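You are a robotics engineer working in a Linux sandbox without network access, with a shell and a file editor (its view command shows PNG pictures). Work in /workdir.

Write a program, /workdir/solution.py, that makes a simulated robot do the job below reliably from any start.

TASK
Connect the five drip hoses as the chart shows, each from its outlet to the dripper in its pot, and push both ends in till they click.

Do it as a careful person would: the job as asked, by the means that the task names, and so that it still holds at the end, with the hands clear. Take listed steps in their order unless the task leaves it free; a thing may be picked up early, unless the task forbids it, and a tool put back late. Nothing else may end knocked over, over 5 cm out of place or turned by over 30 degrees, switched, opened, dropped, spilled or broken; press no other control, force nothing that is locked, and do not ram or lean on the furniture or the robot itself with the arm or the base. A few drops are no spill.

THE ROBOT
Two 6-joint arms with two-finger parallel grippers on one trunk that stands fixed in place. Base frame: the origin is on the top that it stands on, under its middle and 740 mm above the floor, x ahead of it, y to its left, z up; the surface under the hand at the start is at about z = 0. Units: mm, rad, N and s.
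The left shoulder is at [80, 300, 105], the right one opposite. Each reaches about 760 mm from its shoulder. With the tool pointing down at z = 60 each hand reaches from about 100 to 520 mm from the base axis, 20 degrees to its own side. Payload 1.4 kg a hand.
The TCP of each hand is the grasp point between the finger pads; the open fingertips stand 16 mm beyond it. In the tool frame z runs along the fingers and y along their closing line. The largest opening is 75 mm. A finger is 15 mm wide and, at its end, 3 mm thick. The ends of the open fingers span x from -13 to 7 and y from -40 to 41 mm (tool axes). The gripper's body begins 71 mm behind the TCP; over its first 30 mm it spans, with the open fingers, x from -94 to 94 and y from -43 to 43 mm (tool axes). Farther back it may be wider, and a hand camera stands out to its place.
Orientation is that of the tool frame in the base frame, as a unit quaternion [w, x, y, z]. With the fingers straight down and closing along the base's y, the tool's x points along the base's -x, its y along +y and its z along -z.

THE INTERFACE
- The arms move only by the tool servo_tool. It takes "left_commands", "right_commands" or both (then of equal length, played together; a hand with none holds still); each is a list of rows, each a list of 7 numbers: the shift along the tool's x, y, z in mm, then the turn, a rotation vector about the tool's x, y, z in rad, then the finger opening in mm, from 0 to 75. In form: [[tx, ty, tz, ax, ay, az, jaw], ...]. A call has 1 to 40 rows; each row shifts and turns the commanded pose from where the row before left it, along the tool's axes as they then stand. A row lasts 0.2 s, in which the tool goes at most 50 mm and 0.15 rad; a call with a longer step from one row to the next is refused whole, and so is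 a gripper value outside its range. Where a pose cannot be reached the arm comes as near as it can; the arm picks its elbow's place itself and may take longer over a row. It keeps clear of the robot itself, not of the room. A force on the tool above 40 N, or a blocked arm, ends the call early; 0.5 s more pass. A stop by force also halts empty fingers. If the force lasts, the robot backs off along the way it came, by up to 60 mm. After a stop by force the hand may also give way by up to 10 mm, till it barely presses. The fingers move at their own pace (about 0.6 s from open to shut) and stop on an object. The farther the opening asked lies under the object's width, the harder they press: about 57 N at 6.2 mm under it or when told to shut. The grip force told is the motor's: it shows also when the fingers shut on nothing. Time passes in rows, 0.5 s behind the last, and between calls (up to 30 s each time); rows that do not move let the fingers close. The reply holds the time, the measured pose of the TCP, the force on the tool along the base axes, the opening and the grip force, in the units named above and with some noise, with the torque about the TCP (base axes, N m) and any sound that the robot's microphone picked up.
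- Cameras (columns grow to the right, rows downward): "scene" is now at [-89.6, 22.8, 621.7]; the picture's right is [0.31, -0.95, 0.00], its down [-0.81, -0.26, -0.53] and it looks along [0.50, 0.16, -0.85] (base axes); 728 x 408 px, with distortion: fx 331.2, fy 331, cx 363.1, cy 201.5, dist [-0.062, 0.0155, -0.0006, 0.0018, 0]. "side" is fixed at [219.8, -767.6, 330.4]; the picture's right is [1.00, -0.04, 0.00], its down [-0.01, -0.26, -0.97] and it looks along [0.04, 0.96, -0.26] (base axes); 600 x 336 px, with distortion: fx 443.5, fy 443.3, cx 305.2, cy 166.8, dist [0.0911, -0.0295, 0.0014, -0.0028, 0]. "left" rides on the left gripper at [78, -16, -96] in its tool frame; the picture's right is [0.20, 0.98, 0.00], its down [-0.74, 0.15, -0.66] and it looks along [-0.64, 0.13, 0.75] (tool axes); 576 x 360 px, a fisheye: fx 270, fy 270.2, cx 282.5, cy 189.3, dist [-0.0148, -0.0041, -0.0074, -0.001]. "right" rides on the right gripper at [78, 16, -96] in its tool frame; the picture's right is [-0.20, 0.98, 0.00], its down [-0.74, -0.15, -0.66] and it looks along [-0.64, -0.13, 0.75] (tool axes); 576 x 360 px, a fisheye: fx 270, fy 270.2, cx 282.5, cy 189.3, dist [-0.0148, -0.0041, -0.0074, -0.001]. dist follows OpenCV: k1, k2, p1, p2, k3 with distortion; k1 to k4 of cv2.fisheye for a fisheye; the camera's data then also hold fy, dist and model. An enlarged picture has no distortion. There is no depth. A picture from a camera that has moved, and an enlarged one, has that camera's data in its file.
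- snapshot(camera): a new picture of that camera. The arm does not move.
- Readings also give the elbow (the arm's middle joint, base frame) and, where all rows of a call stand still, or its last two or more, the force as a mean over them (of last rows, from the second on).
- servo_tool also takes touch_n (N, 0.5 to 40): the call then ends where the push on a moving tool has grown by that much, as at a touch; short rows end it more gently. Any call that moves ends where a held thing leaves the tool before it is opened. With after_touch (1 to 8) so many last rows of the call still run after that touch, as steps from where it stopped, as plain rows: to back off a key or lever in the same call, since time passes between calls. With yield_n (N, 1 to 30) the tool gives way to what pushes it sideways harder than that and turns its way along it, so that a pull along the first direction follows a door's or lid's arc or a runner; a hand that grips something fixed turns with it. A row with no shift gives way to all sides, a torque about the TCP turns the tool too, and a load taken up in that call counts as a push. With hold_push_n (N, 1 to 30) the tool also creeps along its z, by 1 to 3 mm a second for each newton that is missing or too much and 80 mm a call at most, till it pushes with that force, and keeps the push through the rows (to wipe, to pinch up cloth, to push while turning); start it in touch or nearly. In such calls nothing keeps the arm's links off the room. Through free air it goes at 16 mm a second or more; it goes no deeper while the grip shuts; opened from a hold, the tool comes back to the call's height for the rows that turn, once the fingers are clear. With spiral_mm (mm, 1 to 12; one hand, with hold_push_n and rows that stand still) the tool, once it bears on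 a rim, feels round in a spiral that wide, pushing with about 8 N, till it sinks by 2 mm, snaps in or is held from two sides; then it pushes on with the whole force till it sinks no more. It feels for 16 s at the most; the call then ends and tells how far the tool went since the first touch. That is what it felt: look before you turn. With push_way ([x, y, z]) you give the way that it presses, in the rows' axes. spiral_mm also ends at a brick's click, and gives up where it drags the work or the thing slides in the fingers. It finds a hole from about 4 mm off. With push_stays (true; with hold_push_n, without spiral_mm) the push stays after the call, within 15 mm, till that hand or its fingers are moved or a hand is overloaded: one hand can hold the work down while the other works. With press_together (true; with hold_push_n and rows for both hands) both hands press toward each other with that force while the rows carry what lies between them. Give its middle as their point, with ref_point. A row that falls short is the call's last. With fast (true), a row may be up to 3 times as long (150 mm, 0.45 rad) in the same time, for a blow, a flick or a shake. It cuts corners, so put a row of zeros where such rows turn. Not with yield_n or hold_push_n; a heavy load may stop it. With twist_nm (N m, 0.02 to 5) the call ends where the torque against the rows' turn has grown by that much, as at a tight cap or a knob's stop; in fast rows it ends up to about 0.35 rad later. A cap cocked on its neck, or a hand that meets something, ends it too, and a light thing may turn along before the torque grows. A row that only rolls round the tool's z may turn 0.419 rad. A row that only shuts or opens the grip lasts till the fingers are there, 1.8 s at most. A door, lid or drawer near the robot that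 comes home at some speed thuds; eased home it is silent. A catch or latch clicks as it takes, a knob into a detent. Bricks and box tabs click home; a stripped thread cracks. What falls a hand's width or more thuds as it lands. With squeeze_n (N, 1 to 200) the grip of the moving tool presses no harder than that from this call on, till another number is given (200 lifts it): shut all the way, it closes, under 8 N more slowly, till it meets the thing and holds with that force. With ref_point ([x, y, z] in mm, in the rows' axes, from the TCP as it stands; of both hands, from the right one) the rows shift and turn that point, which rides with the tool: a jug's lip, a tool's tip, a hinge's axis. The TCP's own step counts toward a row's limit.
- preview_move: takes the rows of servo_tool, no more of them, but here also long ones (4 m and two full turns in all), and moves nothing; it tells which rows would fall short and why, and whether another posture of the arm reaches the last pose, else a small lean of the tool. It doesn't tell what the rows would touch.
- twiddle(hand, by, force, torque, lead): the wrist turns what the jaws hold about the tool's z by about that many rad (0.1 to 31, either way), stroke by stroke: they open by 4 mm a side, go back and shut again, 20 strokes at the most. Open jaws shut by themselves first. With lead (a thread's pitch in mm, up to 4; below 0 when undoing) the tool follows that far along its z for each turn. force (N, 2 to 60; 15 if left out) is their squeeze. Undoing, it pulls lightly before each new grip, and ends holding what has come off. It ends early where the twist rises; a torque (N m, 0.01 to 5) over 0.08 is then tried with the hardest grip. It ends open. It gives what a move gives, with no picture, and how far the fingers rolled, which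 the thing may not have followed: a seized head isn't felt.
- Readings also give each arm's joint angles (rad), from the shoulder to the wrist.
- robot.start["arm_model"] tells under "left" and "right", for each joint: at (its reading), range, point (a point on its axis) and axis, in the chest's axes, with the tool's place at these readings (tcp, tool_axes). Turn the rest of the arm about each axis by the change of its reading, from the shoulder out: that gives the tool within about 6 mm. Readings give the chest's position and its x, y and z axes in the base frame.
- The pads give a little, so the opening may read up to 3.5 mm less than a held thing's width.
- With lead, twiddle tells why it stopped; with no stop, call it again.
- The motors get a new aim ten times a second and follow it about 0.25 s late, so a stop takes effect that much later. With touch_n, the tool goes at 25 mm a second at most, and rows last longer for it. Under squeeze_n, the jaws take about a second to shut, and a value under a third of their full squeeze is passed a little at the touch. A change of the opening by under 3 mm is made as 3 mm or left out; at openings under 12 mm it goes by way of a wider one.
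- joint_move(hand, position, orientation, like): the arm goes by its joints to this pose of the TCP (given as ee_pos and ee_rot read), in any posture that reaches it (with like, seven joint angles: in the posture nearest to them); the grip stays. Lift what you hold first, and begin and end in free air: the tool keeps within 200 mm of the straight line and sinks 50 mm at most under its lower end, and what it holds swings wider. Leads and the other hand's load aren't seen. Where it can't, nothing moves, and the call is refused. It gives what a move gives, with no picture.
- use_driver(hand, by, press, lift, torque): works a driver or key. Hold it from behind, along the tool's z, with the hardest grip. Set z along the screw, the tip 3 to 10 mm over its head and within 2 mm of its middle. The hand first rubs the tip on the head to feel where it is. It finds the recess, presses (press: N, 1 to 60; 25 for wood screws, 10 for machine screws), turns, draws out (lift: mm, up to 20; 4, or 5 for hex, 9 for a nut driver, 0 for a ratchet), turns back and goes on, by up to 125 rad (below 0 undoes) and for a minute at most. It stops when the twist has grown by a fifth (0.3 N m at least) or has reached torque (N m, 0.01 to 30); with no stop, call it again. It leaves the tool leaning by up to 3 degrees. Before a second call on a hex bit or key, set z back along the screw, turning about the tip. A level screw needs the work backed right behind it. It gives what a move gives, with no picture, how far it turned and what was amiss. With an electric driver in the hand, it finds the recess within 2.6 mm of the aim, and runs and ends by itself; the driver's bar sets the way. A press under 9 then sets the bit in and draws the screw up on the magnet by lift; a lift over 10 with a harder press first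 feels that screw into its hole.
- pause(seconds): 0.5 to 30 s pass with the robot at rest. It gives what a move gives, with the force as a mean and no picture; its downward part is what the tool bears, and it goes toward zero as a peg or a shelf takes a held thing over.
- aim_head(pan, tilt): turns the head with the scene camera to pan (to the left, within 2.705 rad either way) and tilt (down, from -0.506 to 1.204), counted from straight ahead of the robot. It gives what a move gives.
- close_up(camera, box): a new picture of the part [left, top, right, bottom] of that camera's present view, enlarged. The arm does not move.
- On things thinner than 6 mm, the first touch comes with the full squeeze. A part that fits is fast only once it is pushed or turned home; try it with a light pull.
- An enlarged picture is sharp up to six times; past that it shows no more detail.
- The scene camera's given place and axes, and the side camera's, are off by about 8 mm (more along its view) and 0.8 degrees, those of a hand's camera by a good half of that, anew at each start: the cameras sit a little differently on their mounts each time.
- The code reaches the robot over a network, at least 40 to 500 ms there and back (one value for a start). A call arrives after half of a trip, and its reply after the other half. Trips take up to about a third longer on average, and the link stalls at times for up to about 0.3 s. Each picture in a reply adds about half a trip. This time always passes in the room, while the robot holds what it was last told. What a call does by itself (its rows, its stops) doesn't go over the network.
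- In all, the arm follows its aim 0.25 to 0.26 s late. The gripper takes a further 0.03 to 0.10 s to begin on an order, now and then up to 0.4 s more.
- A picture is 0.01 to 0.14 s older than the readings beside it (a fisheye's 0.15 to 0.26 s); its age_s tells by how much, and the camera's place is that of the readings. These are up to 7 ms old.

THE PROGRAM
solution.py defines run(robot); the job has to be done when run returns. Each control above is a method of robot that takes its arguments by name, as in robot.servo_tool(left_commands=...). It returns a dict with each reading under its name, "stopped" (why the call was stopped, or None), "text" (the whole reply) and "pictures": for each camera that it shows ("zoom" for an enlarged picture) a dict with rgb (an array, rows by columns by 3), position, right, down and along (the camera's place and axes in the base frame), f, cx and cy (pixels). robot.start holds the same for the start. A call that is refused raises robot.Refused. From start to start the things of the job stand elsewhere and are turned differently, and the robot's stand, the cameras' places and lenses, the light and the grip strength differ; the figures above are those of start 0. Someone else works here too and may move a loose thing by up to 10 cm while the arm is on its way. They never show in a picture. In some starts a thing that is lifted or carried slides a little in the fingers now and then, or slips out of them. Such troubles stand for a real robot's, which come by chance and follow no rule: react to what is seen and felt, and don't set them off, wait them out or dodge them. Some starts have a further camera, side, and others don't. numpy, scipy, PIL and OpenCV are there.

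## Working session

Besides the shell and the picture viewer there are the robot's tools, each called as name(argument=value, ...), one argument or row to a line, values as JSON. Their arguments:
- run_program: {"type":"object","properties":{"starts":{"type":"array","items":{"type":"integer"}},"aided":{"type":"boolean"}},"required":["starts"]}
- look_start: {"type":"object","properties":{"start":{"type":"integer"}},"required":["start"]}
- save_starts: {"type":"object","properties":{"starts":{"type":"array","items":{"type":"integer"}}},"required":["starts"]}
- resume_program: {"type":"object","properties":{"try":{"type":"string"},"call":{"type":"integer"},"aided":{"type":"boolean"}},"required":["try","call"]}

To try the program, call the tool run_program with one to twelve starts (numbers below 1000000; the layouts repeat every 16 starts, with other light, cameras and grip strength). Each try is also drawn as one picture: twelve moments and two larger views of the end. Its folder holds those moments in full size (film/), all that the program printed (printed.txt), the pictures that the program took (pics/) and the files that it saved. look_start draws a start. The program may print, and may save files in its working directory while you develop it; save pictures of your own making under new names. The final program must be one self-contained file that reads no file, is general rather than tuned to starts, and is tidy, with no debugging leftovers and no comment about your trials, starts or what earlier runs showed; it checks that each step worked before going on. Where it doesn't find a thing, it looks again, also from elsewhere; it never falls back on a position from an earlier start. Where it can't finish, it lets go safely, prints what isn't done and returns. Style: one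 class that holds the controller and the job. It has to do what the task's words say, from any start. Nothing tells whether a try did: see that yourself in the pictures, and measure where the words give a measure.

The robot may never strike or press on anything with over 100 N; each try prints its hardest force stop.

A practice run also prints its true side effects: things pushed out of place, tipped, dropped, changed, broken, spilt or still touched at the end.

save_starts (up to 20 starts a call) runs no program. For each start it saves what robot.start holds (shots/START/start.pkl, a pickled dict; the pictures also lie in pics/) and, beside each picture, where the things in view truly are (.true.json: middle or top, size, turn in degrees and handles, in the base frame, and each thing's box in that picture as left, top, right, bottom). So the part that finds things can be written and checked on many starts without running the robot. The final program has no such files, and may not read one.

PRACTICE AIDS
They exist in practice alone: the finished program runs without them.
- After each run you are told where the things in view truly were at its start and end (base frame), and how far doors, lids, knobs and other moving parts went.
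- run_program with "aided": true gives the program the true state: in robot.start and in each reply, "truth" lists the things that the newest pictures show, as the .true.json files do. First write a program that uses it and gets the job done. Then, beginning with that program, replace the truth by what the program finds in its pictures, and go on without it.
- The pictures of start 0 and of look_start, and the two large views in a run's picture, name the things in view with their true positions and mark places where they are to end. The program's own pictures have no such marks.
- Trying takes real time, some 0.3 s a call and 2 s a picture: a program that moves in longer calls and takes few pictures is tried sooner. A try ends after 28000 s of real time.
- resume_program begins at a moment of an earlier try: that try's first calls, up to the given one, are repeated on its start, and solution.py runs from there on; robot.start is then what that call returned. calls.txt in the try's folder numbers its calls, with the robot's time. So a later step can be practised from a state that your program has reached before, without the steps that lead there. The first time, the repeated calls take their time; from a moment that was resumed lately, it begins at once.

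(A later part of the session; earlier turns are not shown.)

```bash
cd /workdir && cat src/5_motion.py
```

```text
# Poses over the table that show the digits and icons: back from and beside the middle outlet,
# height, and the hand's heading and angle in degrees.
CALIBRATION_POSES = [(60, 230, 160, 0, 20), (120, 90, 110, 20, 50), (60, -70, 110, 10, 50),
                     (160, -70, 130, -50, 20), (180, -10, 170, -50, 60), (130, 50, 150, -70, 50),
                     (120, 100, 130, -140, -10)]
# Poses from which a hand camera searches its side of the table: x, y and the heading in degrees.
SEARCH_POSES = [(250, 360, 10), (240, 370, -80), (220, 170, -30), (260, 150, -140)]
# The pushes that are tried in turn: the force, and the lean backward and sideways in degrees.
PUSHES = [(16, 1, 0), (28, 2, 0), (30, 4.5, 0), (30, 7, 0), (32, 3, 0), (32, 0, 0), (32, -2.5, 0),
          (32, 0, 3), (32, 3.5, 3), (32, 7, 3), (32, 9.5, 0), (32, 6, -3), (32, 2.5, -3), (32, -1, -3),
          (37, -2, 0), (37, 1.5, 0), (37, 4, 0), (37, 7, 0)]
PARKED = np.array([-0.35, -0.55, 1.25, 1.35, np.pi / 2, 0.0])     # upright, out of the head's view
SQUARE, LEAN, STEEP = 90 * DEG, 62 * DEG, 28 * DEG    # fingers to pin: to move, set in and push it
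GRASP = np.array([0.5, 0.0, 13.5])        # a held connector's middle, in the tool's axes
JAW = 24.0                                # the opening round a connector
HOVER = 42.0                              # how high over a thing the hand takes its last look
TETHER = 310.0                            # how far from its plugged end a hose's free end may be laid
SIDE_ROOM = 500.0                                                 # the arms stay within this y


def arm_shape(arm, q, jaw):
    """Balls (x, y, z, radius) that stand for the fingers, gripper, camera, wrist and forearm."""
    place, axes, joints, directions = truly(arm, q)
    finger = [(7, 3, 16), (-7, 3, 16), (7, 7, -5), (-23, 7, 0), (-39, 11, -15), (-54, 14, -25),
              (-68, 17, -34), (-84, 19, -39), (-100, 20, -44), (7, 15, -35), (7, 22, -62)]
    hand = [(x, side * (jaw / 2 + y), z, 0) for x, y, z in finger for side in (-1, 1)]
    hand += [(x, y, -75, 0) for x in (-94, -44, 7) for y in (-43, 0, 43)]
    hand = np.array(hand + [(*arm.eye + (7, 0, -12), 18), (40, 0, -120, 8), (-44, 0, -110, 32)], float)
    hand[:, :3] = place + hand[:, :3] @ axes.T
    wrist = [joints[4] + directions[4] * arm.side * out for out in (0, 45, 90)]
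    forearm = np.linspace(joints[3], joints[2], 4)
    return np.vstack([hand, np.column_stack([[*wrist, *forearm], np.full(7, 33.0)])])


def new_socket(name, height, pot=None):
    """An outlet or dripper: `taken` while a connector stands in it, `plugged` once that has clicked."""
    return Bag(name=name, height=height, pot=pot, place=None, taken=False, plugged=False, failed=[])


def unplugged(hose):
    return [socket for socket in hose.sockets if not socket.plugged]


def missed(hose, thing, angle):
    """Whether taking the hose at this place, at this angle, has gone wrong before."""
    return any(length(thing.middle - place) < 15 and angle == tried for place, tried in hose.misses)


class DripHoseJob:
    """The controller of both arms, and the job.  A step that fails raises RuntimeError."""

    def __init__(self, robot):
        self.robot = robot
        self.reply = robot.start
        self.head = Bag(name="scene", mount=np.zeros(6))
        self.arms = [self.new_arm("left", 1), self.new_arm("right", -1)]
        self.clicks = 0
        self.white = None
        self.manifold = None
        self.chart_x = None
        self.pots = {}
        self.outlets = [new_socket(f"outlet {number}", OUTLET_HEIGHT) for number in range(1, 6)]
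        self.hoses = []
        self.grid = self.maps = None

    def new_arm(self, name, side):
        start = self.robot.start
        model = start["arm_model"][name]
        arm = Bag(name=name, side=side, base=np.add(model["point"][0], start["chest position"]),
                  limits=np.array(model["range"])[JOINTS], jaw=75.0, parked=False, held=None, way_out=[],
                  shift=np.zeros(3), bias=np.zeros(6), sag=np.zeros(6), mount=np.zeros(6))
        arm.command, arm.view = self.joints(arm), view_of(start["pictures"][name])
        place, axes = self.pose(arm)
        arm.eye, arm.gaze = (arm.view.place - place) @ axes, axes.T @ arm.view.axes
        return arm

    def sockets(self):
        return [socket for hose in self.hoses for socket in hose.sockets]

    # ------------------------------------------------------------------ moving

    def joints(self, arm):
        """The joint angles as the motors read them."""
        axes = Rotation.from_quat(np.roll(self.reply[arm.name + "_ee_rot"], -1)).as_matrix()
        q = inverse(arm, np.array(self.reply[arm.name + "_ee_pos"]), axes)
        return q if np.isfinite(q).all() else np.array(self.reply[arm.name + "_joint angles"])[JOINTS]

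    def opening(self, arm):
        return self.reply[arm.name + "_grip_width"]

    def pose(self, arm, q=None):
        """The tool's true place and axes, now or at these readings."""
        return truly(arm, self.joints(arm) if q is None else q)[:2]

    @staticmethod
    def solve(arm, point, axes, at=np.zeros(3)):
        """The readings at which the tool's point `at` is truly at `point`, with these axes."""
        q = inverse(arm, point - axes @ at - arm.shift, axes)
        return q - joint_error(arm, q) if np.isfinite(q).all() else q

    def command(self, arm, path, jaw=None, pace=1.0, rest=0):
        """Leads the joints' command through the angles of `path`."""
        if min(joint_room(arm, q) for q in path) < -0.02:
            raise RuntimeError("a pose is out of reach")
        arm.jaw, arm.parked = float(arm.jaw if jaw is None else jaw), False
        rows = []
        for goal in path:
            fine = [forward(arm, q)[:2] for q in np.linspace(arm.command, goal, 5)]
            count = 4 * max(max(length(b - a) / 40, length(turn_vector(p.T @ q)) / 0.125)
                            for (a, p), (b, q) in zip(fine, fine[1:]))
            poses = [forward(arm, q)[:2] for q in np.linspace(arm.command, goal, int(count / pace) + 2)]
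            rows += [[*(p.T @ (b - a)).tolist(), *turn_vector(p.T @ q).tolist(), arm.jaw]
                     for (a, p), (b, q) in zip(poses, poses[1:])]
            arm.command = goal
        rows += [[0.0] * 6 + [arm.jaw]] * rest
        for first in range(0, len(rows), 40):
            self.reply = self.robot.servo_tool(**{arm.name + "_commands": rows[first:first + 40]})
            heard = str(self.reply.get("heard"))
            self.clicks += "snap" in heard or "click" in heard
            if self.reply["stopped"]:
                arm.command = self.joints(arm)
                raise RuntimeError(f"the {arm.name} arm stopped: {self.reply['stopped']}")

    def follow(self, arm, path, **how):
        """Moves the joints through `path`, leading each by what its friction makes it lag."""
        before = [self.joints(arm), *path[:-1]]
        self.command(arm, [q + FRICTION * np.tanh((q - last) / 0.005)
                           for q, last in zip(path, before)], **how)

    def glide(self, arm, point, axes=None, at=np.zeros(3), **how):
        """Takes the tool's point `at` straight to `point`, turning evenly to `axes`."""
        place, now = self.pose(arm)
        start = place + now @ at
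        twist = np.zeros(3) if axes is None else turn_vector(axes @ now.T)
        count = int(max(length(point - start) / 25, length(twist) / 0.08)) + 1
        self.follow(arm, [self.solve(arm, start + (point - start) * t, turn(twist * t) @ now, at)
                          for t in np.arange(1, count + 1) / count], **how)

    def travel(self, arm, goal, **how):
        """Goes by the joints to `goal`, with the shoulder raised as far as the way needs."""
        start = self.joints(arm)
        if joint_room(arm, goal) < 0:
            raise RuntimeError("a pose is out of reach")

        def room(q):
            return self.room(arm, q, arm.jaw, wide=True)

        needed = min(25.0, room(start) - 3, room(goal) - 3)
        ways = []
        for lift in (0.0, 0.1, 0.2, 0.3, 0.45, 0.6):
            raised = np.array([0, lift, 0, 0, 0, 0])
            ways.append((min(room(q - raised) for q in np.linspace(start, goal, 14)), lift))
            if ways[-1][0] >= needed:
                break
        raised = np.array([0, max(ways)[1], 0, 0, 0, 0])
        self.follow(arm, [start - raised, goal - raised, goal] if raised.any() else [goal], **how)

    def landing(self, arm, q, at, z):
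        """Where the tool's point `at` gets to height z by the shoulder alone, and the readings there."""
        q = q.copy()
        for _ in range(3):
            place, axes, joints, directions = truly(arm, q)
            point = place + axes @ at
            q[1] += (z - point[2]) / np.cross(directions[1], point - joints[1])[2]
        return point, q

    def trim(self, arm, at, goal, within=0.6):
        """Turns the wrist till the shoulder alone would land the tool's point `at` on `goal`.

        The big joints stick and slip by several millimetres, so they rest in the meantime.
        """
        for _ in range(6):
            q = self.joints(arm)
            point, landed = self.landing(arm, q, at, goal[2])
            miss = (goal - point)[:2]
            if length(miss) < within:
                return
            effects = []
            for nudge in np.eye(6)[3:] * 0.01:
                moved, other = self.landing(arm, q + nudge, at, goal[2])
                effects.append([*(moved - point)[:2] * 100, (other - landed)[1] * 3000])
            terms = np.vstack([np.transpose(effects), np.diag([10.0, 10.0, 12.0])])
            change = np.r_[0, 0, 0, np.linalg.lstsq(terms, np.r_[miss, np.zeros(4)], rcond=None)[0]]
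            way = np.sign(change) * (abs(change) > 0.0012)
            lead = way * np.maximum(way * (arm.command - q), 0.8 * FRICTION)
            self.command(arm, [np.where(way != 0, q + lead + 0.8 * change, arm.command)])

    def lower(self, arm, at, z):
        """Lets the tool's point `at` down to height z by the shoulder alone."""
        q = self.joints(arm)
        self.command(arm, [q])
        self.command(arm, [self.landing(arm, q, at, z)[1] + FRICTION * np.eye(6)[1]], pace=0.15)

    def press(self, arm, q, at, forces):
        """Applies these forces in turn with the tool's point `at`, which rests at the readings q."""
        self.command(arm, [q + joint_load(arm, q, force, at) / STIFFNESS for force in forces], pace=0.6)

    def relax(self, arm):
        """Takes all push off the joints."""
        self.command(arm, [self.joints(arm)], pace=0.6)

    def grip(self, arm, jaw):
        """Opens or shuts the fingers where they are, and gives their opening."""
        self.command(arm, [arm.command], jaw=jaw, rest=2 if jaw else 4)
        return self.opening(arm)

    def back_off(self, arm):
        """Takes the hand out of the work along its way out, as far as the joints allow."""
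        place, axes = self.pose(arm)
        corners, arm.way_out = [np.zeros(3), *arm.way_out], []
        path = [self.solve(arm, place + shift, axes) for first, last in zip(corners, corners[1:])
                for shift in np.linspace(first, last, 4)[1:]]
        path = list(itertools.takewhile(lambda q: joint_room(arm, q) > 0, path))
        if path:
            self.follow(arm, path, pace=0.6)

    def park(self, arm):
        """Swings the arm out of the head's view, and ties its command to the readings again."""
        if not arm.parked:
            self.travel(arm, PARKED)
            place, axes = forward(arm, PARKED)[:2]
            self.reply = self.robot.joint_move(
                hand=arm.name, position=place.tolist(),
                orientation=np.roll(Rotation.from_matrix(axes).as_quat(), 1).tolist())
            arm.command, arm.parked = PARKED, True

    def room(self, arm, q, jaw, wide=False, tips=True, without=None):
        """How far the arm is from the things and from the robot itself; -1 if it can't get there."""
        if joint_room(arm, q) < (0 if wide else 0.05):
            return -1.0
        balls = arm_shape(arm, q, jaw)[0 if tips else 8:]
        shoulder, elbow = truly(arm, q)[2][1:3]
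        own = [(*point, 42) for point in np.linspace(shoulder, elbow, 8)]
        own += [(*other.base[:2], z, 62) for other in self.arms for z in (40, 100)]
        own += [(-0.15 * z, 0, z, 50) for z in range(0, 500, 40)]
        own, hand = np.array(own), balls[:-4, None]
        apart = length(hand[..., :3] - own[:, :3]) - hand[..., 3] - own[:, 3]
        return min(self.clearance(balls, wide, without), apart.min())

    def clearance(self, balls, wide, without):
        """How far these balls are from the table and what stands on it, `without` one socket's hose.

        With `wide`, the room that plants and plugged hoses take up counts too.
        """
        points, z = balls[:, :3], balls[:, 2]
        gaps = [z, SIDE_ROOM + 25 - abs(points[:, 1])]
        if self.manifold:
            along, back, _ = ((points - self.manifold.place) @ self.manifold.axes).T
            slope = 0.6 * (z - DIGIT_Z) - 0.8 * (back + DIGIT_AHEAD)
            gaps.append(np.max([abs(along - 10) - 150, abs(back + 8) - 26, z - OUTLET_Z, slope], 0))
        if self.chart_x:
            gaps.append(self.chart_x - points[:, 0])
        for pot in self.pots.values():
            away = length((points - pot.middle) * FLAT)
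            gaps.append(np.maximum(away - POT_RADIUS, z - (PLANT_Z if wide else RIM_Z)))
            gaps.append(np.maximum(away - 25, z - DRIPPER_Z))
        radius, height = (55, 75) if wide else (7, 30)
        for socket in self.sockets():
            if socket.taken and socket is not without:
                away = length((points - socket.place) * FLAT)
                gaps.append(np.maximum(away - radius, z - socket.place[2] - height))
        return np.min(gaps - balls[:, 3])

    def bodies(self):
        """The corners of the manifold, of each pot with its plant, and of each standing connector."""
        box = [(along, back, z) for along in (-139, 160) for back, z in
               ((-33, 0), (-31, 4), (-8, OUTLET_Z), (17, OUTLET_Z), (17, 0))]
        ring = level(np.arange(12) * np.pi / 6)
        pot = np.vstack([ring * 36, ring * (POT_RADIUS + 2) + RIM_Z * UP, ring * 30 + PLANT_Z * UP])
        return [self.manifold.place + box @ self.manifold.axes.T,
                *(pot + other.middle * FLAT for other in self.pots.values()),
                *(socket.place + 15 * UP + (10, 10, 25) * CUBE for socket in self.sockets() if socket.taken)]

    # ------------------------------------------------------------------ looking

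    def take(self, camera, box=None):
        """A picture, or a close-up of a box in it, and the arm's readings for it."""
        q = None if camera is self.head else self.joints(camera)
        if box:
            return view_of(self.robot.close_up(camera=camera.name, box=box)["pictures"]["zoom"]), q
        camera.view = view_of(self.robot.snapshot(camera=camera.name)["pictures"][camera.name])
        return camera.view, q

    def box_round(self, camera, points):
        """The box of the camera's picture that holds all these points."""
        q = None if camera is self.head else self.joints(camera)
        pixels = project(self.corrected(camera, camera.view, q), points)
        size = np.array(camera.view.rgb.shape[1::-1])
        span = np.clip(np.ptp(pixels, axis=0), 40, size)
        corner = np.clip((pixels.min(0) + pixels.max(0) - span) / 2, 0, size - span)
        return [int(n) for n in (*corner, *corner + span)]

    def corrected(self, camera, view, q):
        """The view from where the camera truly is."""
        place, axes = view.place, view.axes
        if q is not None:
            tool, frame = self.pose(camera, q)
            place, axes = tool + frame @ camera.eye, frame @ camera.gaze
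        return placed(view, place + axes @ camera.mount[:3], axes @ turn(camera.mount[3:]))

    def look(self, camera, points=None):
        """A picture from where the camera truly is; with `points`, a close-up of them."""
        box = None if points is None else self.box_round(camera, points)
        return self.corrected(camera, *self.take(camera, box))

    def aim_head(self, pan=0.0, tilt=0.88):
        self.reply = self.robot.aim_head(pan=pan, tilt=tilt)
        return self.take(self.head)[0]

    # ------------------------------------------------------------------ getting to know the scene

    def survey(self):
        """Reads the chart, calibrates arms and cameras, and finds the sockets."""
        for arm in self.arms:
            self.command(arm, [arm.command - [0, 0.3, 0, 0, 0, 0]], pace=0.6)
            self.park(arm)
        for pan, tilt in ((0.0, 0.88), (0.0, 0.7), (0.2, 0.8), (-0.2, 0.8)):
            whole = self.aim_head(pan, tilt)
            corners = [(x, y, DIGIT_Z) for x in (290, 490) for y in (-250, 250)]
            front = self.take(self.head, self.box_round(self.head, corners))[0]
            digits = digit_row(front)
            if digits is None:
                continue
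            corners = digits[2] + [(x, y, z) for x, z in ((180, 90), (280, 320)) for y in (-240, 170)]
            back = self.take(self.head, self.box_round(self.head, corners))[0]
            chart = read_chart(back)
            if chart:
                break
        else:
            raise RuntimeError("the manifold or the chart was not found")
        self.white = white_of(whole.rgb)
        self.place_manifold(digits)
        self.calibrate(digits, front, back)
        self.aim_head()
        self.find_pots(list(POT_HUES))
        for outlet, (colour, pot) in zip(self.outlets, chart):
            self.hoses.append(Bag(colour=colour, sockets=[outlet, self.pots[pot].dripper],
                                  ends=[], misses=[], setbacks=0, draws=0))

    def place_manifold(self, digits):
        """Places the manifold and its outlets by its five digits."""
        along = unit((digits[4] - digits[0]) * FLAT)
        back = np.cross(UP, along)
        self.manifold = Bag(place=digits.mean(0) * FLAT + DIGIT_AHEAD * back,
                            axes=np.column_stack([along, back, UP]))
        for i, outlet in enumerate(self.outlets):
            outlet.place = self.manifold.place + PITCH * (i - 2) * along + OUTLET_Z * UP

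    def find_manifold(self):
        """Looks with the head whether the manifold has been moved, as far as its digits show."""
        digits = digit_row(self.look(self.head, self.manifold.place + (110, 220, 0) * CUBE))
        self.say('digits', digits is not None and digits.mean(0) * FLAT + DIGIT_AHEAD * self.manifold.axes[:, 1] - self.manifold.place)  #D
        if digits is not None:
            expected = self.manifold.place + [(PITCH * i, -DIGIT_AHEAD, DIGIT_Z) for i in (-2, 2)] @ self.manifold.axes.T
            if length(digits[[0, 4]] - expected).max() > 9:
                self.place_manifold(digits)

    def find_pots(self, names):
        """Looks with the head for these pots, first where they last stood, and for their drippers."""
        row = self.manifold.place + (50, 0, RIM_Z)
        views = []
        for name in names:
            seen, near = 0, []
            if name in self.pots:
                near = [self.look(self.head, self.pots[name].middle + (110, 130, 0) * CUBE)]
                rim, seen = find_pot(near, self.white, name, self.pots[name].middle, 110)
            if seen < 0.45:
                near = views = views or [self.look(self.head, row + (0, y, 0) + (130, 190, 0) * CUBE)
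                                         for y in (-270, 0, 270)]
                rim, seen = find_pot(views, self.white, name, row, (230, 500))
            if seen < 0.25:
                raise RuntimeError(f"the {name} pot was not found")
            guess = rim * FLAT + DRIPPER_Z * UP
            ring, score = max((find_ring(view, guess, 24) for view in near), key=lambda found: found[1])
            pot = self.pots.setdefault(name, Bag(dripper=new_socket(f"the {name} pot", DRIPPER_HEIGHT, name)))
            pot.middle, pot.dripper.place = rim, ring if score > 0.5 else guess

    def calibrate(self, digits, *head_views):
        """Shows the digits and icons to each hand camera from several poses, and its fingertips."""
        shots = [(self.head, view, None) for view in head_views]
        fingers = []
        for arm in self.arms:
            fingers.append(self.sight_fingers(arm))
            for back, aside, height, heading, angle in CALIBRATION_POSES:
                q = inverse(arm, self.manifold.place + (-back, arm.side * aside, height),
                            plugging(arm.side * heading * DEG, angle * DEG))
                if joint_room(arm, q) > 0.05:
                    self.travel(arm, q, jaw=0, rest=1)
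                    shots.append((arm, *self.take(arm)))
            self.park(arm)
        self.adjust(digits, shots, fingers)

    def sight_fingers(self, arm):
        """The tips of the open fingers in a close-up, cleared of what lies behind them."""
        box, pictures = None, []
        for heading in arm.side * DEG * np.array([15.0, -40.0, -70.0]):
            place = arm.base * FLAT + 200 * level(heading) + 110 * UP
            self.travel(arm, inverse(arm, place, plugging(heading, 5 * DEG)), jaw=75, rest=1)
            tip = FINGER_TIP + (0, self.opening(arm) / 2, 0)
            tips = np.array([tip, tip * (1, -1, 1)])
            place, axes = self.pose(arm)
            box = box or self.box_round(arm, place + (tips * (1, 1.7, 1)) @ axes.T)
            view, q = self.take(arm, box)
            pictures.append(view.rgb)
        view.rgb = np.max(pictures, 0)
        expected, behind = (project(self.corrected(arm, view, q), place + (tips - back) @ axes.T)
                            for back in (0, (6, 0, 32)))
        found = finger_tips(view, expected, behind)
        if found is None or length(found - expected).max() > 0.25 * view.focal[0]:
            raise RuntimeError(f"the {arm.name} camera does not show the fingertips")
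        return arm, view, q, tips, found

    def adjust(self, digits, shots, fingers):
        """Fits the joints' errors, the cameras' mounts and the landmarks to all the pictures."""
        spots = [(digit_spots(view), icon_spots(view)) for _, view, _ in shots]
        icons = spots[1][1]
        names = sorted(icons, key=lambda name: -icons[name][1])
        marks = Bag(row=np.array([*digits.mean(0)[:2], azimuth_of(digits[4] - digits[0])]), slip=np.zeros((5, 3)),
                    icons=np.array([on_level(shots[1][1], icons[name], 135 + 40 * i)
                                    for i, name in enumerate(names)]))
        unknowns = [(marks, "row", (20, 20, 0.05)), (marks, "slip", (0.7, 0.3, 0.3)), (marks, "icons", 40),
                    (self.head, "mount", (7, 7, 16, 0.012, 0.012, 0.012))]
        for arm in self.arms:
            unknowns += [(arm, "shift", (7, 4, 4)), (arm, "bias", np.repeat((0.014, 0.04), 3)),
                         (arm, "sag", (0, 0.002, 0.002, 0.005, 0.005, 0)),
                         (arm, "mount", (4, 4, 9, 0.008, 0.008, 0.008))]
        first = [getattr(owner, name).copy() for owner, name, _ in unknowns]
        cuts = np.cumsum([value.size for value in first])

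        def landmarks(x):
            for (owner, name, spread), value, part in zip(unknowns, first, np.split(x, cuts)):
                setattr(owner, name, value + part.reshape(value.shape) * spread)
            row = (*marks.row[:2], DIGIT_Z) + np.outer(np.arange(-2, 3) * DIGIT_PITCH, level(marks.row[2]))
            return np.vstack([row + marks.slip[:, [1, 0, 2]], marks.icons])

        def misfit(x):
            points = landmarks(x)
            errors = [project(self.corrected(*shot), points[[i for i, _ in seen]]) - [pixel for _, pixel in seen]
                      for shot, seen in zip(shots, pairs) if seen]
            for arm, view, q, tips, found in fingers:
                place, axes = self.pose(arm, q)
                errors.append((project(self.corrected(arm, view, q), place + tips @ axes.T) - found) / 2)
            errors = np.concatenate(errors).ravel()
            return np.concatenate([x, errors * (1 + (errors / soft) ** 2) ** -0.3 / 0.6])

        x = np.zeros(cuts[-1])
        for gate, soft in ((None, 8.0), (9.0, 2.0), (4.0, 1.0)):
            row = landmarks(x)[:5]
            pairs = [match_digits(project(self.corrected(*shot), row), found, gate)
                     + [(5 + names.index(name), pixel) for name, pixel in named.items()]
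                     for shot, (found, named) in zip(shots, spots)]
            x = least_squares(misfit, x, max_nfev=8, diff_step=None).x
        points = landmarks(x)
        for arm in self.arms:
            if sum(i < 5 for shot, seen in zip(shots, pairs) if shot[0] is arm for i, _ in seen) < 12:
                raise RuntimeError(f"the {arm.name} arm could not be calibrated")
        self.place_manifold(points[:5])
        self.chart_x = points[5:, 0].min() - 15
```

```bash
cd /workdir && cat src/6_job.py
```

```text
    def scan(self, closely=False):
        """Maps the table with the head, or also with the hands, and finds the connectors on it."""
        for arm in self.arms:
            self.park(arm)
        self.find_manifold()
        grids = [grid_round(np.array([270, 245.5 * side, BODY_RADIUS]), (230, 245), 1.0)
                 for side in (-1, 1)]
        views = [self.look(self.head, [(x, side * y, 0) for x in (40, 480) for y in (-20, 470)])
                 for side in (-1, 1)]
        halves = [tint_maps(view, grid, self.bodies()) for view, grid in zip(views, grids)]
        self.grid = np.hstack(grids)
        self.maps = {name: np.hstack([half[name] for half in halves]) for name in TINTS}
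        layers = [self.maps, *(self.overfly() if closely else ())]
        for hose in self.hoses:
            found = []
            for maps in layers:
                for end in find_ends(maps, self.grid, hose.colour):
                    end.hemmed = clutter(maps, self.grid, end, 22) > 30
                    found.append(end)
            found = distinct(found)
            if sum(end.score > SURE for end in found) > len(unplugged(hose)):
                self.check_sockets(hose.sockets)
            hose.ends = found[:len(unplugged(hose))]
            self.say(hose.colour, [(*np.int32(e.middle[:2]).tolist(), round(e.azimuth / DEG), round(float(e.score), 2), int(clutter(self.maps, self.grid, e, 22))) for e in found])  #D

    def overfly(self):
        """Maps of the table as the hand cameras see it from above."""
        for arm in self.arms:
            for x, y, heading in SEARCH_POSES:
                q = inverse(arm, np.array([x, arm.side * y, 120.0]), plugging(arm.side * heading * DEG, 0.1))
                if self.room(arm, q, 75, wide=True) > 10:
                    self.travel(arm, q, jaw=75, rest=1)
                    yield tint_maps(self.look(arm), self.grid, self.bodies())
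            self.park(arm)

    def check_sockets(self, sockets):
        """Takes a socket for empty again if the head sees the ring round its hole."""
        for socket in sockets:
            if socket.plugged:
                view = self.look(self.head, socket.place + 50 * CUBE)
                self.say('ring', socket.name, '%.2f' % find_ring(view, socket.place, 8)[1])  #D
                if find_ring(view, socket.place, 8)[1] > 0.7:
                    print(f"The hose has come out of {socket.name}.")
                    socket.plugged = socket.taken = False

    # ------------------------------------------------------------------ choosing the next step

    def can_take(self, arm, middle, azimuth, angle, margin=2.0):
        """Whether the hand has room to take, at this angle to it, what lies there."""
        return all(self.room(arm, self.solve(arm, middle + rise * UP, picking(azimuth, angle), GRASP),
                             JAW, tips=False) > margin for rise in (0, HOVER))

    def best_heading(self, arm, socket):
        """The heading along which this arm best plugs into the socket, or None."""
        others = [other.place for other in self.sockets() if other.taken and other is not socket]
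        costs = {}
        for heading in np.arange(-70, 71, 10) * DEG:
            poses = [self.solve(arm, socket.place + (PIN_TIP + gap) * UP, plugging(heading, angle), GRASP)
                     for gap, angle in ((45, LEAN), (-7, LEAN), (-7, STEEP))]
            if min(joint_room(arm, q) for q in poses) < 0.08:
                continue
            room = min(self.room(arm, q, 12, tips=False, without=socket) for q in poses)
            sight = socket.place - np.outer(np.arange(20, 160, 5), level(heading))
            beside = min((length((sight - place) * FLAT).min() for place in others), default=30)
            failures = sum(name == arm.name and abs(heading - tried) < 0.3 for name, tried in socket.failed)
            if room > 2:
                costs[heading] = (abs(heading + arm.side * 0.2) + 0.08 * max(10 - room, 0)
                                  + 0.04 * max(22 - beside, 0) + 0.5 * failures)
        return min(costs, key=costs.get, default=None)

    def pluggers(self, hose):
        """Each arm that can plug into an open socket of this hose, with the socket and a heading."""
        ways = [(arm, socket, self.best_heading(arm, socket))
                for arm in self.arms for socket in unplugged(hose)]
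        return [way for way in ways if way[2] is not None]

    @staticmethod
    def is_awkward(hose, end, angle):
        """Whether to leave a connector be for now: others lie against it, or it was missed there."""
        return missed(hose, end, angle) or (end.hemmed and hose.draws < 3)

    def next_plug(self, picky=True):
        """The best step that plugs an end in as things lie, or None."""
        options = []
        for hose in self.hoses:
            ways = self.pluggers(hose)
            takes = [(None, *way) for way in ways if way[1].taken]
            takes = takes or [(end, *way) for end in hose.ends for way in ways
                              if self.can_take(way[0], end.middle, end.azimuth, LEAN)]
            for end, arm, socket, heading in takes:
                if end and picky and self.is_awkward(hose, end, LEAN):
                    continue
                cost = (2 * hose.setbacks + sum(name == arm.name for name, _ in socket.failed)
                        + max(length((socket.place - arm.base) * FLAT) - 420, 0) / 100)
                if end and len(unplugged(hose)) == 2:
                    drag = max((length(other.middle - socket.place) - 340
                                for other in hose.ends if other is not end), default=100)
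                    follows = [other for other, _, second, _ in takes
                               if other is not end and second is not socket]
                    cost += (1.5 + 1.5 * bool(socket.pot) + 2 * (not follows) + max(drag, 0) / 200
                             + any(other.hemmed for other in follows) - end.middle[0] / 1000)
                options.append(Bag(cost=cost, hose=hose, arm=arm, act=self.plug,
                                   end=end, socket=socket, heading=heading))
        return min(options, key=lambda option: option.cost, default=None)

    def loose_hoses(self):
        """The hoses with an end that is in no socket, those with the fewest setbacks first."""
        hoses = [hose for hose in self.hoses if unplugged(hose)
                 and not any(socket.taken for socket in unplugged(hose))]
        return sorted(hoses, key=lambda hose: hose.setbacks + len(unplugged(hose)) / 3)

    def grips(self, thing):
        """Each arm that can take this from straight above, with how its hand is turned to it."""
        return [(arm, flip) for arm in self.arms for flip in (0, np.pi)
                if self.can_take(arm, thing.middle, thing.azimuth + flip, SQUARE)]

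    def free_space(self, hose, places, azimuths):
        """How far from other hoses the ends of this one would lie in these poses."""
        litter = np.max([self.maps[name] for name in CHART_BARS if name != hose.colour], 0)
        free = cv2.distanceTransform(np.uint8(blur(litter, 1.5) < 0.5), cv2.DIST_L2, 5)
        return laid_on(free, *(places - self.grid[0, 0]).T[:2], azimuths, [10, -10, -30], [0] * 3).min(1)

    def spots(self, hose, end):
        """Places and azimuths to lay this connector at, the best first."""
        fixed = [socket.place for socket in hose.sockets if socket.plugged]
        others = [other.middle for other in hose.ends if other is not end]
        root = (fixed + others + [end.middle - HOSE_LENGTH * level(end.azimuth)])[0] * FLAT
        places = np.repeat(self.grid[70:340:15, 110:-110:15].reshape(-1, 3), 5, 0)
        bends = np.resize([0, -0.4, 0.4, -0.8, 0.8], len(places))
        azimuths, span = azimuth_of((places - root).T) + bends, length(places - root)
        costs = (length(places - end.middle) / 150 + 2 * abs(bends)
                 + 0.2 * np.maximum(32 - self.free_space(hose, places, azimuths), 0)
                 + abs(span - (TETHER - 25 if fixed else HOSE_LENGTH)) / 60)
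        usable = [i for i in np.argsort(costs) if span[i] < TETHER or not fixed]
        return [(places[i], azimuths[i]) for i in usable[:500]]

    def next_move(self, picky=True):
        """A step that lays a connector where it can be taken for plugging, or None."""
        for hose in self.loose_hoses():
            arms = [arm for arm in self.arms if any(way[0] is arm for way in self.pluggers(hose))]
            for end in hose.ends:
                grips = [] if picky and self.is_awkward(hose, end, SQUARE) else self.grips(end)
                for place, azimuth in self.spots(hose, end) if grips else ():
                    if not any(all(self.can_take(arm, place, azimuth + off, LEAN, 7)
                                   for off in (0, -0.3, 0.3)) for arm in arms):
                        continue
                    for arm, flip in grips:
                        if self.can_take(arm, place, azimuth + flip, SQUARE, 10):
                            return Bag(hose=hose, arm=arm, act=self.move, thing=end, flip=flip,
                                       place=place, azimuth=azimuth)
        return None

    def next_draw(self):
        """A step that draws a hidden or hemmed-in end into the open by its hose, or None."""
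        for hose in self.loose_hoses():
            fixed = [socket.place for socket in hose.sockets if socket.plugged]
            pieces = find_pieces(self.maps, self.grid, hose.colour)
            roots = fixed or [thing.middle for thing in hose.ends or pieces]
            for piece in traced(pieces, roots[hose.draws % len(roots)])[::-1] if pieces else ():
                if (clutter(self.maps, self.grid, piece, 9) > 8 or missed(hose, piece, SQUARE)
                        or any(length(piece.middle - end.middle) < 35 for end in hose.ends)):
                    continue
                beyond = np.clip(HOSE_LENGTH - piece.run, 50, 150)
                end = piece.middle + beyond * level(piece.azimuth)
                places = self.grid[90:250:15, 290:-290:15].reshape(-1, 3)
                trailing = azimuth_of((end - places).T)
                free = self.free_space(hose, places + beyond * level(trailing), trailing)
                costs = abs(length(places - end) - beyond - 120) / 30 + 0.15 * np.maximum(30 - free, 0)
                usable = [i for i in np.argsort(costs) if length(places[i] - end) > beyond + 40
                          and all(length(places[i] - place) < piece.run for place in fixed)]
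                grips = self.grips(piece)
                for i, (arm, flip) in itertools.product(usable[:60], grips):
                    if self.can_take(arm, places[i], trailing[i] + flip, SQUARE, 10):
                        return Bag(hose=hose, arm=arm, act=self.move, thing=piece, flip=flip,
                                   place=places[i], azimuth=trailing[i])
        return None

    # ------------------------------------------------------------------ picking up and laying down

    def take_up(self, arm, hose, thing, angle, flip=0.0):
        """Takes a lying connector or piece of hose, with the fingers at this angle to it."""
        finder = find_pieces if thing.width == HOSE_WIDTH else find_ends
        hose.misses.append((thing.middle, angle))
        for _ in range(3):
            axes = picking(thing.azimuth + flip, angle)
            self.travel(arm, self.solve(arm, thing.middle + HOVER * UP, axes, GRASP), jaw=JAW, rest=1)
            grid = grid_round(thing.middle, 60, 1.0)
            self.tag = 'pick'  #D
            found = finder(tint_maps(self.look(arm), grid, self.bodies()), grid, hose.colour)
            found = [other for other in found if other.score > SURE]
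            if not found:
                raise RuntimeError("it is not where it was seen")
            last, thing = thing, min(found, key=lambda other: length(other.middle - thing.middle))
            if finder is find_pieces:
                thing.azimuth += np.pi * (np.cos(thing.azimuth - last.azimuth) < 0)
            self.say('seen', thing.middle - last.middle, '%.1f %.2f' % ((thing.azimuth - last.azimuth) / DEG, thing.score))  #D
            if not self.can_take(arm, thing.middle, thing.azimuth + flip, angle, 0):
                raise RuntimeError("there is no room to take it")
            if length(thing.middle - last.middle) < 10 and np.cos(thing.azimuth - last.azimuth) > 0.98:
                break
        axes = picking(thing.azimuth + flip, angle)
        arm.way_out = [50 * UP]
        self.glide(arm, thing.middle + 14 * UP, axes, GRASP, pace=0.5)
        self.trim(arm, GRASP, thing.middle, 1.2)
        self.lower(arm, GRASP, 1.0 if angle == LEAN else -2.5)
        self.note(arm, 'down', thing.middle)  #D
        width = self.grip(arm, 0)
        self.note(arm, 'shut', thing.middle)  #D
        least = 0.8 if finder is find_pieces else thing.width - 2.5                 # a hose squashes
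        if not least < width < thing.width + (0.6 if angle == LEAN else 2.5):
            raise RuntimeError("it was not taken cleanly")
        arm.held = Bag(place=thing.middle, axes=axes, width=width)
        self.back_off(arm)
        self.check_grip(arm)
        hose.misses.pop()

    def check_grip(self, arm):
        if self.opening(arm) < arm.held.width / 2:
            arm.held = None
            raise RuntimeError(f"it slipped out of the {arm.name} hand")

    def lay_down(self, arm, place, axes, approach=np.zeros(3)):
        """Lays what the hand holds on the table, coming from `approach` off the place."""
        self.travel(arm, self.solve(arm, place + approach + 35 * UP, axes, GRASP), pace=0.7)
        arm.way_out = [60 * UP]
        self.glide(arm, place + 12 * UP, axes, GRASP, pace=0.6)
        self.lower(arm, GRASP, BODY_RADIUS - 1)
        arm.held = None
        self.grip(arm, JAW)

    def move(self, step):
        """Lays a connector or piece elsewhere, the last stretch so that what trails lies straight."""
        arm, azimuth, is_piece = step.arm, step.azimuth + step.flip, step.thing.width == HOSE_WIDTH
        step.hose.setbacks += 0.3
        step.hose.draws += is_piece
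        self.take_up(arm, step.hose, step.thing, SQUARE, step.flip)
        approach = level(step.azimuth) * (40 if is_piece else -50)
        if not self.can_take(arm, step.place + approach, azimuth, SQUARE):
            approach = np.zeros(3)
        self.lay_down(arm, step.place, picking(azimuth, SQUARE), approach)

    # ------------------------------------------------------------------ plugging in

    def sight(self, arm, socket=None, first=False):
        """Finds the held pin anew in a close-up, and the socket that it is over.

        Distances along the view come from sizes and are less sure, so they are averaged.
        """
        self.check_grip(arm)
        held, (place, axes) = arm.held, self.pose(arm)
        tip, pin = place + axes @ held.tip, axes @ held.pin
        corners = [tip - 4 * pin + 14 * CUBE]
        if socket:
            corners.append(socket.place - 7 * UP + (20 if first else 14) * CUBE)
        view = self.look(arm, np.vstack(corners))
        across, along, pin, score = fit_pin(view, tip, pin)
        self.say('pin', across @ axes, along @ axes, '%.2f' % score)  #D
        if score < 0.33:
            raise RuntimeError("its pin is not to be seen in the fingers")
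        slid = socket is None or length(across) > 0.8
        held.tip, held.pin = held.tip + (across + along * (1 if slid else 0.3)) @ axes, pin @ axes
        if socket:
            self.sight_socket(view, socket, first)

    def sight_socket(self, view, socket, first):
        """Corrects the socket's place by this close-up."""
        if first:
            place, score = find_socket(view, socket.place, socket.height)
        else:
            across, along, score = fit_socket(view, socket.place, socket.height)
            place = socket.place + across + 0.6 * along
        self.say('socket', place - socket.place, '%.2f' % score)  #D
        if score < 0.3:
            raise RuntimeError(f"{socket.name} is not to be seen")
        socket.place = place

    def set_in(self, arm, socket, heading):
        """Sets the held pin into the mouth of the socket, where it stands by itself."""
        held, axes, ahead = arm.held, plugging(heading, LEAN), level(heading)
        held.pin = np.array([np.sin(LEAN), 0, np.cos(LEAN)])
        held.tip = GRASP + PIN_TIP * held.pin
        self.tag = 'hand'  #D
        self.sight(arm)
        self.tag = 'set'  #D
        self.travel(arm, self.solve(arm, socket.place + 70 * UP - 60 * ahead, axes, held.tip))
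        self.check_grip(arm)
        arm.way_out = [25 * UP, 60 * UP - 90 * ahead]
        self.glide(arm, socket.place + 40 * UP, axes, held.tip, pace=0.6, rest=1)
        self.sight(arm, socket, first=True)
        for beyond in (-0.5, -0.5, -2.0, 1.0, -0.5, -3.5, 2.5, -0.5):
            self.glide(arm, socket.place + 10 * UP, axes, held.tip, pace=0.4, rest=1)
            for _ in range(3):
                self.sight(arm, socket)
                aim = socket.place + beyond * ahead
                miss = length(self.landing(arm, self.joints(arm), held.tip, aim[2])[0] - aim)
                self.trim(arm, held.tip, aim)
                if miss < 2.0:
                    break
            self.lower(arm, held.tip, socket.place[2] - 3)
            self.note(arm, 'lowered', socket.place, held.tip)  #D
            depth = self.work_in(arm, socket)
            if 1.2 < depth < 2.5:
                depth = self.work_in(arm, socket)
            if depth > 1.9:
                socket.taken = True
                return
        raise RuntimeError(f"its pin did not go into {socket.name}")

    def work_in(self, arm, socket):
        """Circles on the socket, first lightly and then pressing; gives how deep the pin has sunk."""
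        light = [size * level(i * np.pi / 4) - 3 * UP for i, size in enumerate(np.linspace(0.8, 1.8, 14))]
        firm = [1.5 * level(i * np.pi / 3) - 9 * UP for i in range(6)]
        self.press(arm, self.joints(arm), arm.held.tip, [*light, -6 * UP, *firm, -10 * UP, -10 * UP])
        self.relax(arm)
        place, axes = self.pose(arm)
        self.note(arm, 'worked', socket.place, arm.held.tip)  #D
        return (socket.place - place - axes @ arm.held.tip)[2]

    def come_to(self, arm, socket, heading):
        """Brings the open hand before a connector that stands in its socket."""
        place = socket.place + (PIN_TIP + 28) * UP - 45 * level(heading)
        axes = plugging(heading, STEEP)
        self.travel(arm, self.solve(arm, place + 40 * UP - 60 * level(heading), axes, GRASP), jaw=JAW + 6)
        self.glide(arm, place, axes, GRASP, pace=0.6, rest=1)
        self.tag = 'again'  #D
        self.sight_socket(self.look(arm, socket.place - 5 * UP + 20 * CUBE), socket, True)

    def push_home(self, arm, socket, heading):
        """Grips the standing connector more from above, and pushes till it clicks.

        It leans a little as the hose pulls it and only goes home straight, so each push
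        holds it at another lean.
        """
        ahead, clicks = level(heading), self.clicks
        self.glide(arm, socket.place + PIN_TIP * UP, plugging(heading, STEEP), GRASP, pace=0.6)
        self.note(arm, 'pivoted', socket.place + PIN_TIP * UP); self.tag = 'pivot'; self.look(arm, socket.place + 24 * CUBE); self.say('tilt', self.true(arm))  #D
        if self.grip(arm, 0) < 9:
            socket.taken = False
            raise RuntimeError(f"it did not stay in {socket.name}")
        place, axes = self.pose(arm)
        mouth = place + axes @ GRASP - PIN_TIP * UP
        at = (mouth - place) @ axes
        for force, back, aside in PUSHES:
            leaning = turn((aside * ahead - back * np.cross(UP, ahead)) * DEG) @ axes
            try:
                self.press(arm, self.solve(arm, mouth, leaning, at), at,
                           [-push * UP for push in (force, force, force, min(force, 18))])
            except RuntimeError as trouble:
                print(f"Pushing into {socket.name}: {trouble}")
            self.note(arm, 'push %d %g %g %s' % (force, back, aside, self.true(arm)), mouth, at)  #D
            if self.clicks > clicks:
                return
            if self.opening(arm) < 9:
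                socket.taken = False
                break
        raise RuntimeError(f"it did not click into {socket.name}")

    def plug(self, step):
        """Takes an end and sets it into its socket, unless it stands there, and clicks it in."""
        arm, socket, heading, clicks = step.arm, step.socket, step.heading, self.clicks
        if step.end:
            self.take_up(arm, step.hose, step.end, LEAN)
        socket.failed.append((arm.name, heading))
        if step.end:
            self.set_in(arm, socket, heading)
            arm.held = None
            self.grip(arm, JAW + 2)
        else:
            self.come_to(arm, socket, heading)
        arm.way_out = [28 * UP - 45 * level(heading), 70 * UP - 110 * level(heading)]
        if self.clicks == clicks:
            self.push_home(arm, socket, heading)
        socket.plugged = True

    def withdraw(self, arm):
        """Leaves the work: lays back what the hand holds, opens, and backs away."""
        self.relax(arm)
        if arm.held and self.opening(arm) > arm.held.width / 2:
            self.back_off(arm)
            self.lay_down(arm, arm.held.place, arm.held.axes)
        arm.held = None
        self.grip(arm, JAW + 2)
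        self.back_off(arm)

    # ------------------------------------------------------------------ the job

    def next_step(self):
        """Looks at the table and chooses what to do; None if nothing more can be done."""
        self.tag = 'table'  #D
        self.scan()
        step = self.next_plug()
        if step and step.socket.pot:
            self.find_pots([step.socket.pot])
            step = self.next_plug()
        step = step or self.next_move()
        if not step and any(len(hose.ends) < len(unplugged(hose)) for hose in self.hoses):
            self.tag = 'fly'  #D
            self.scan(closely=True)
            step = self.next_plug() or self.next_move()
        return step or self.next_draw() or self.next_plug(picky=False) or self.next_move(picky=False)

    def attempt(self, what, act, *arguments):
        """Does something that may fail, and tells whether it worked."""
        try:
            act(*arguments)
            return True
        except (RuntimeError, self.robot.Refused) as trouble:
            print(f"{what}: {trouble}.")
            self.say('FAIL', what, trouble)  #D
            return False

    def connect_all(self):
        for _ in range(40):
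            self.dump()  #D
            if all(socket.plugged for socket in self.sockets()):
                for arm in self.arms:
                    self.park(arm)
                self.tag = 'check'  #D
                self.check_sockets(self.sockets())
                if all(socket.plugged for socket in self.sockets()):
                    return
            step = self.next_step()
            if not step:
                return
            self.say('==', step.hose.colour, step.arm.name, *(('PLUG', step.socket.name, step.end and step.end.middle, round(step.heading / DEG)) if hasattr(step, 'socket') else ('MOVE', step.thing.middle, step.thing.width, step.place, round(step.azimuth / DEG))))  #D
            if not self.attempt(f"The {step.hose.colour} hose", step.act, step):
                step.hose.setbacks += 1
            if not any(self.attempt("Backing away", self.withdraw, step.arm) for _ in range(3)):
                return

    def run(self):
        if self.attempt("Looking round", self.survey):
            self.attempt("Connecting", self.connect_all)
        for arm in self.arms:
            if not arm.parked:
                self.attempt("Letting go", self.withdraw, arm)
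                self.attempt("Parking", self.park, arm)
        self.tag = 'end'; self.look(self.head, self.manifold.place + (60, 0, 70) + (130, 300, 70) * CUBE)  #D
        if not self.hoses:
            print("Not done: no hose is connected.")
        for hose in self.hoses:
            for socket in unplugged(hose):
                print(f"Not done: the {hose.colour} hose is not clicked into {socket.name}.")


def run(robot):
    DripHoseJob(robot).run()
```

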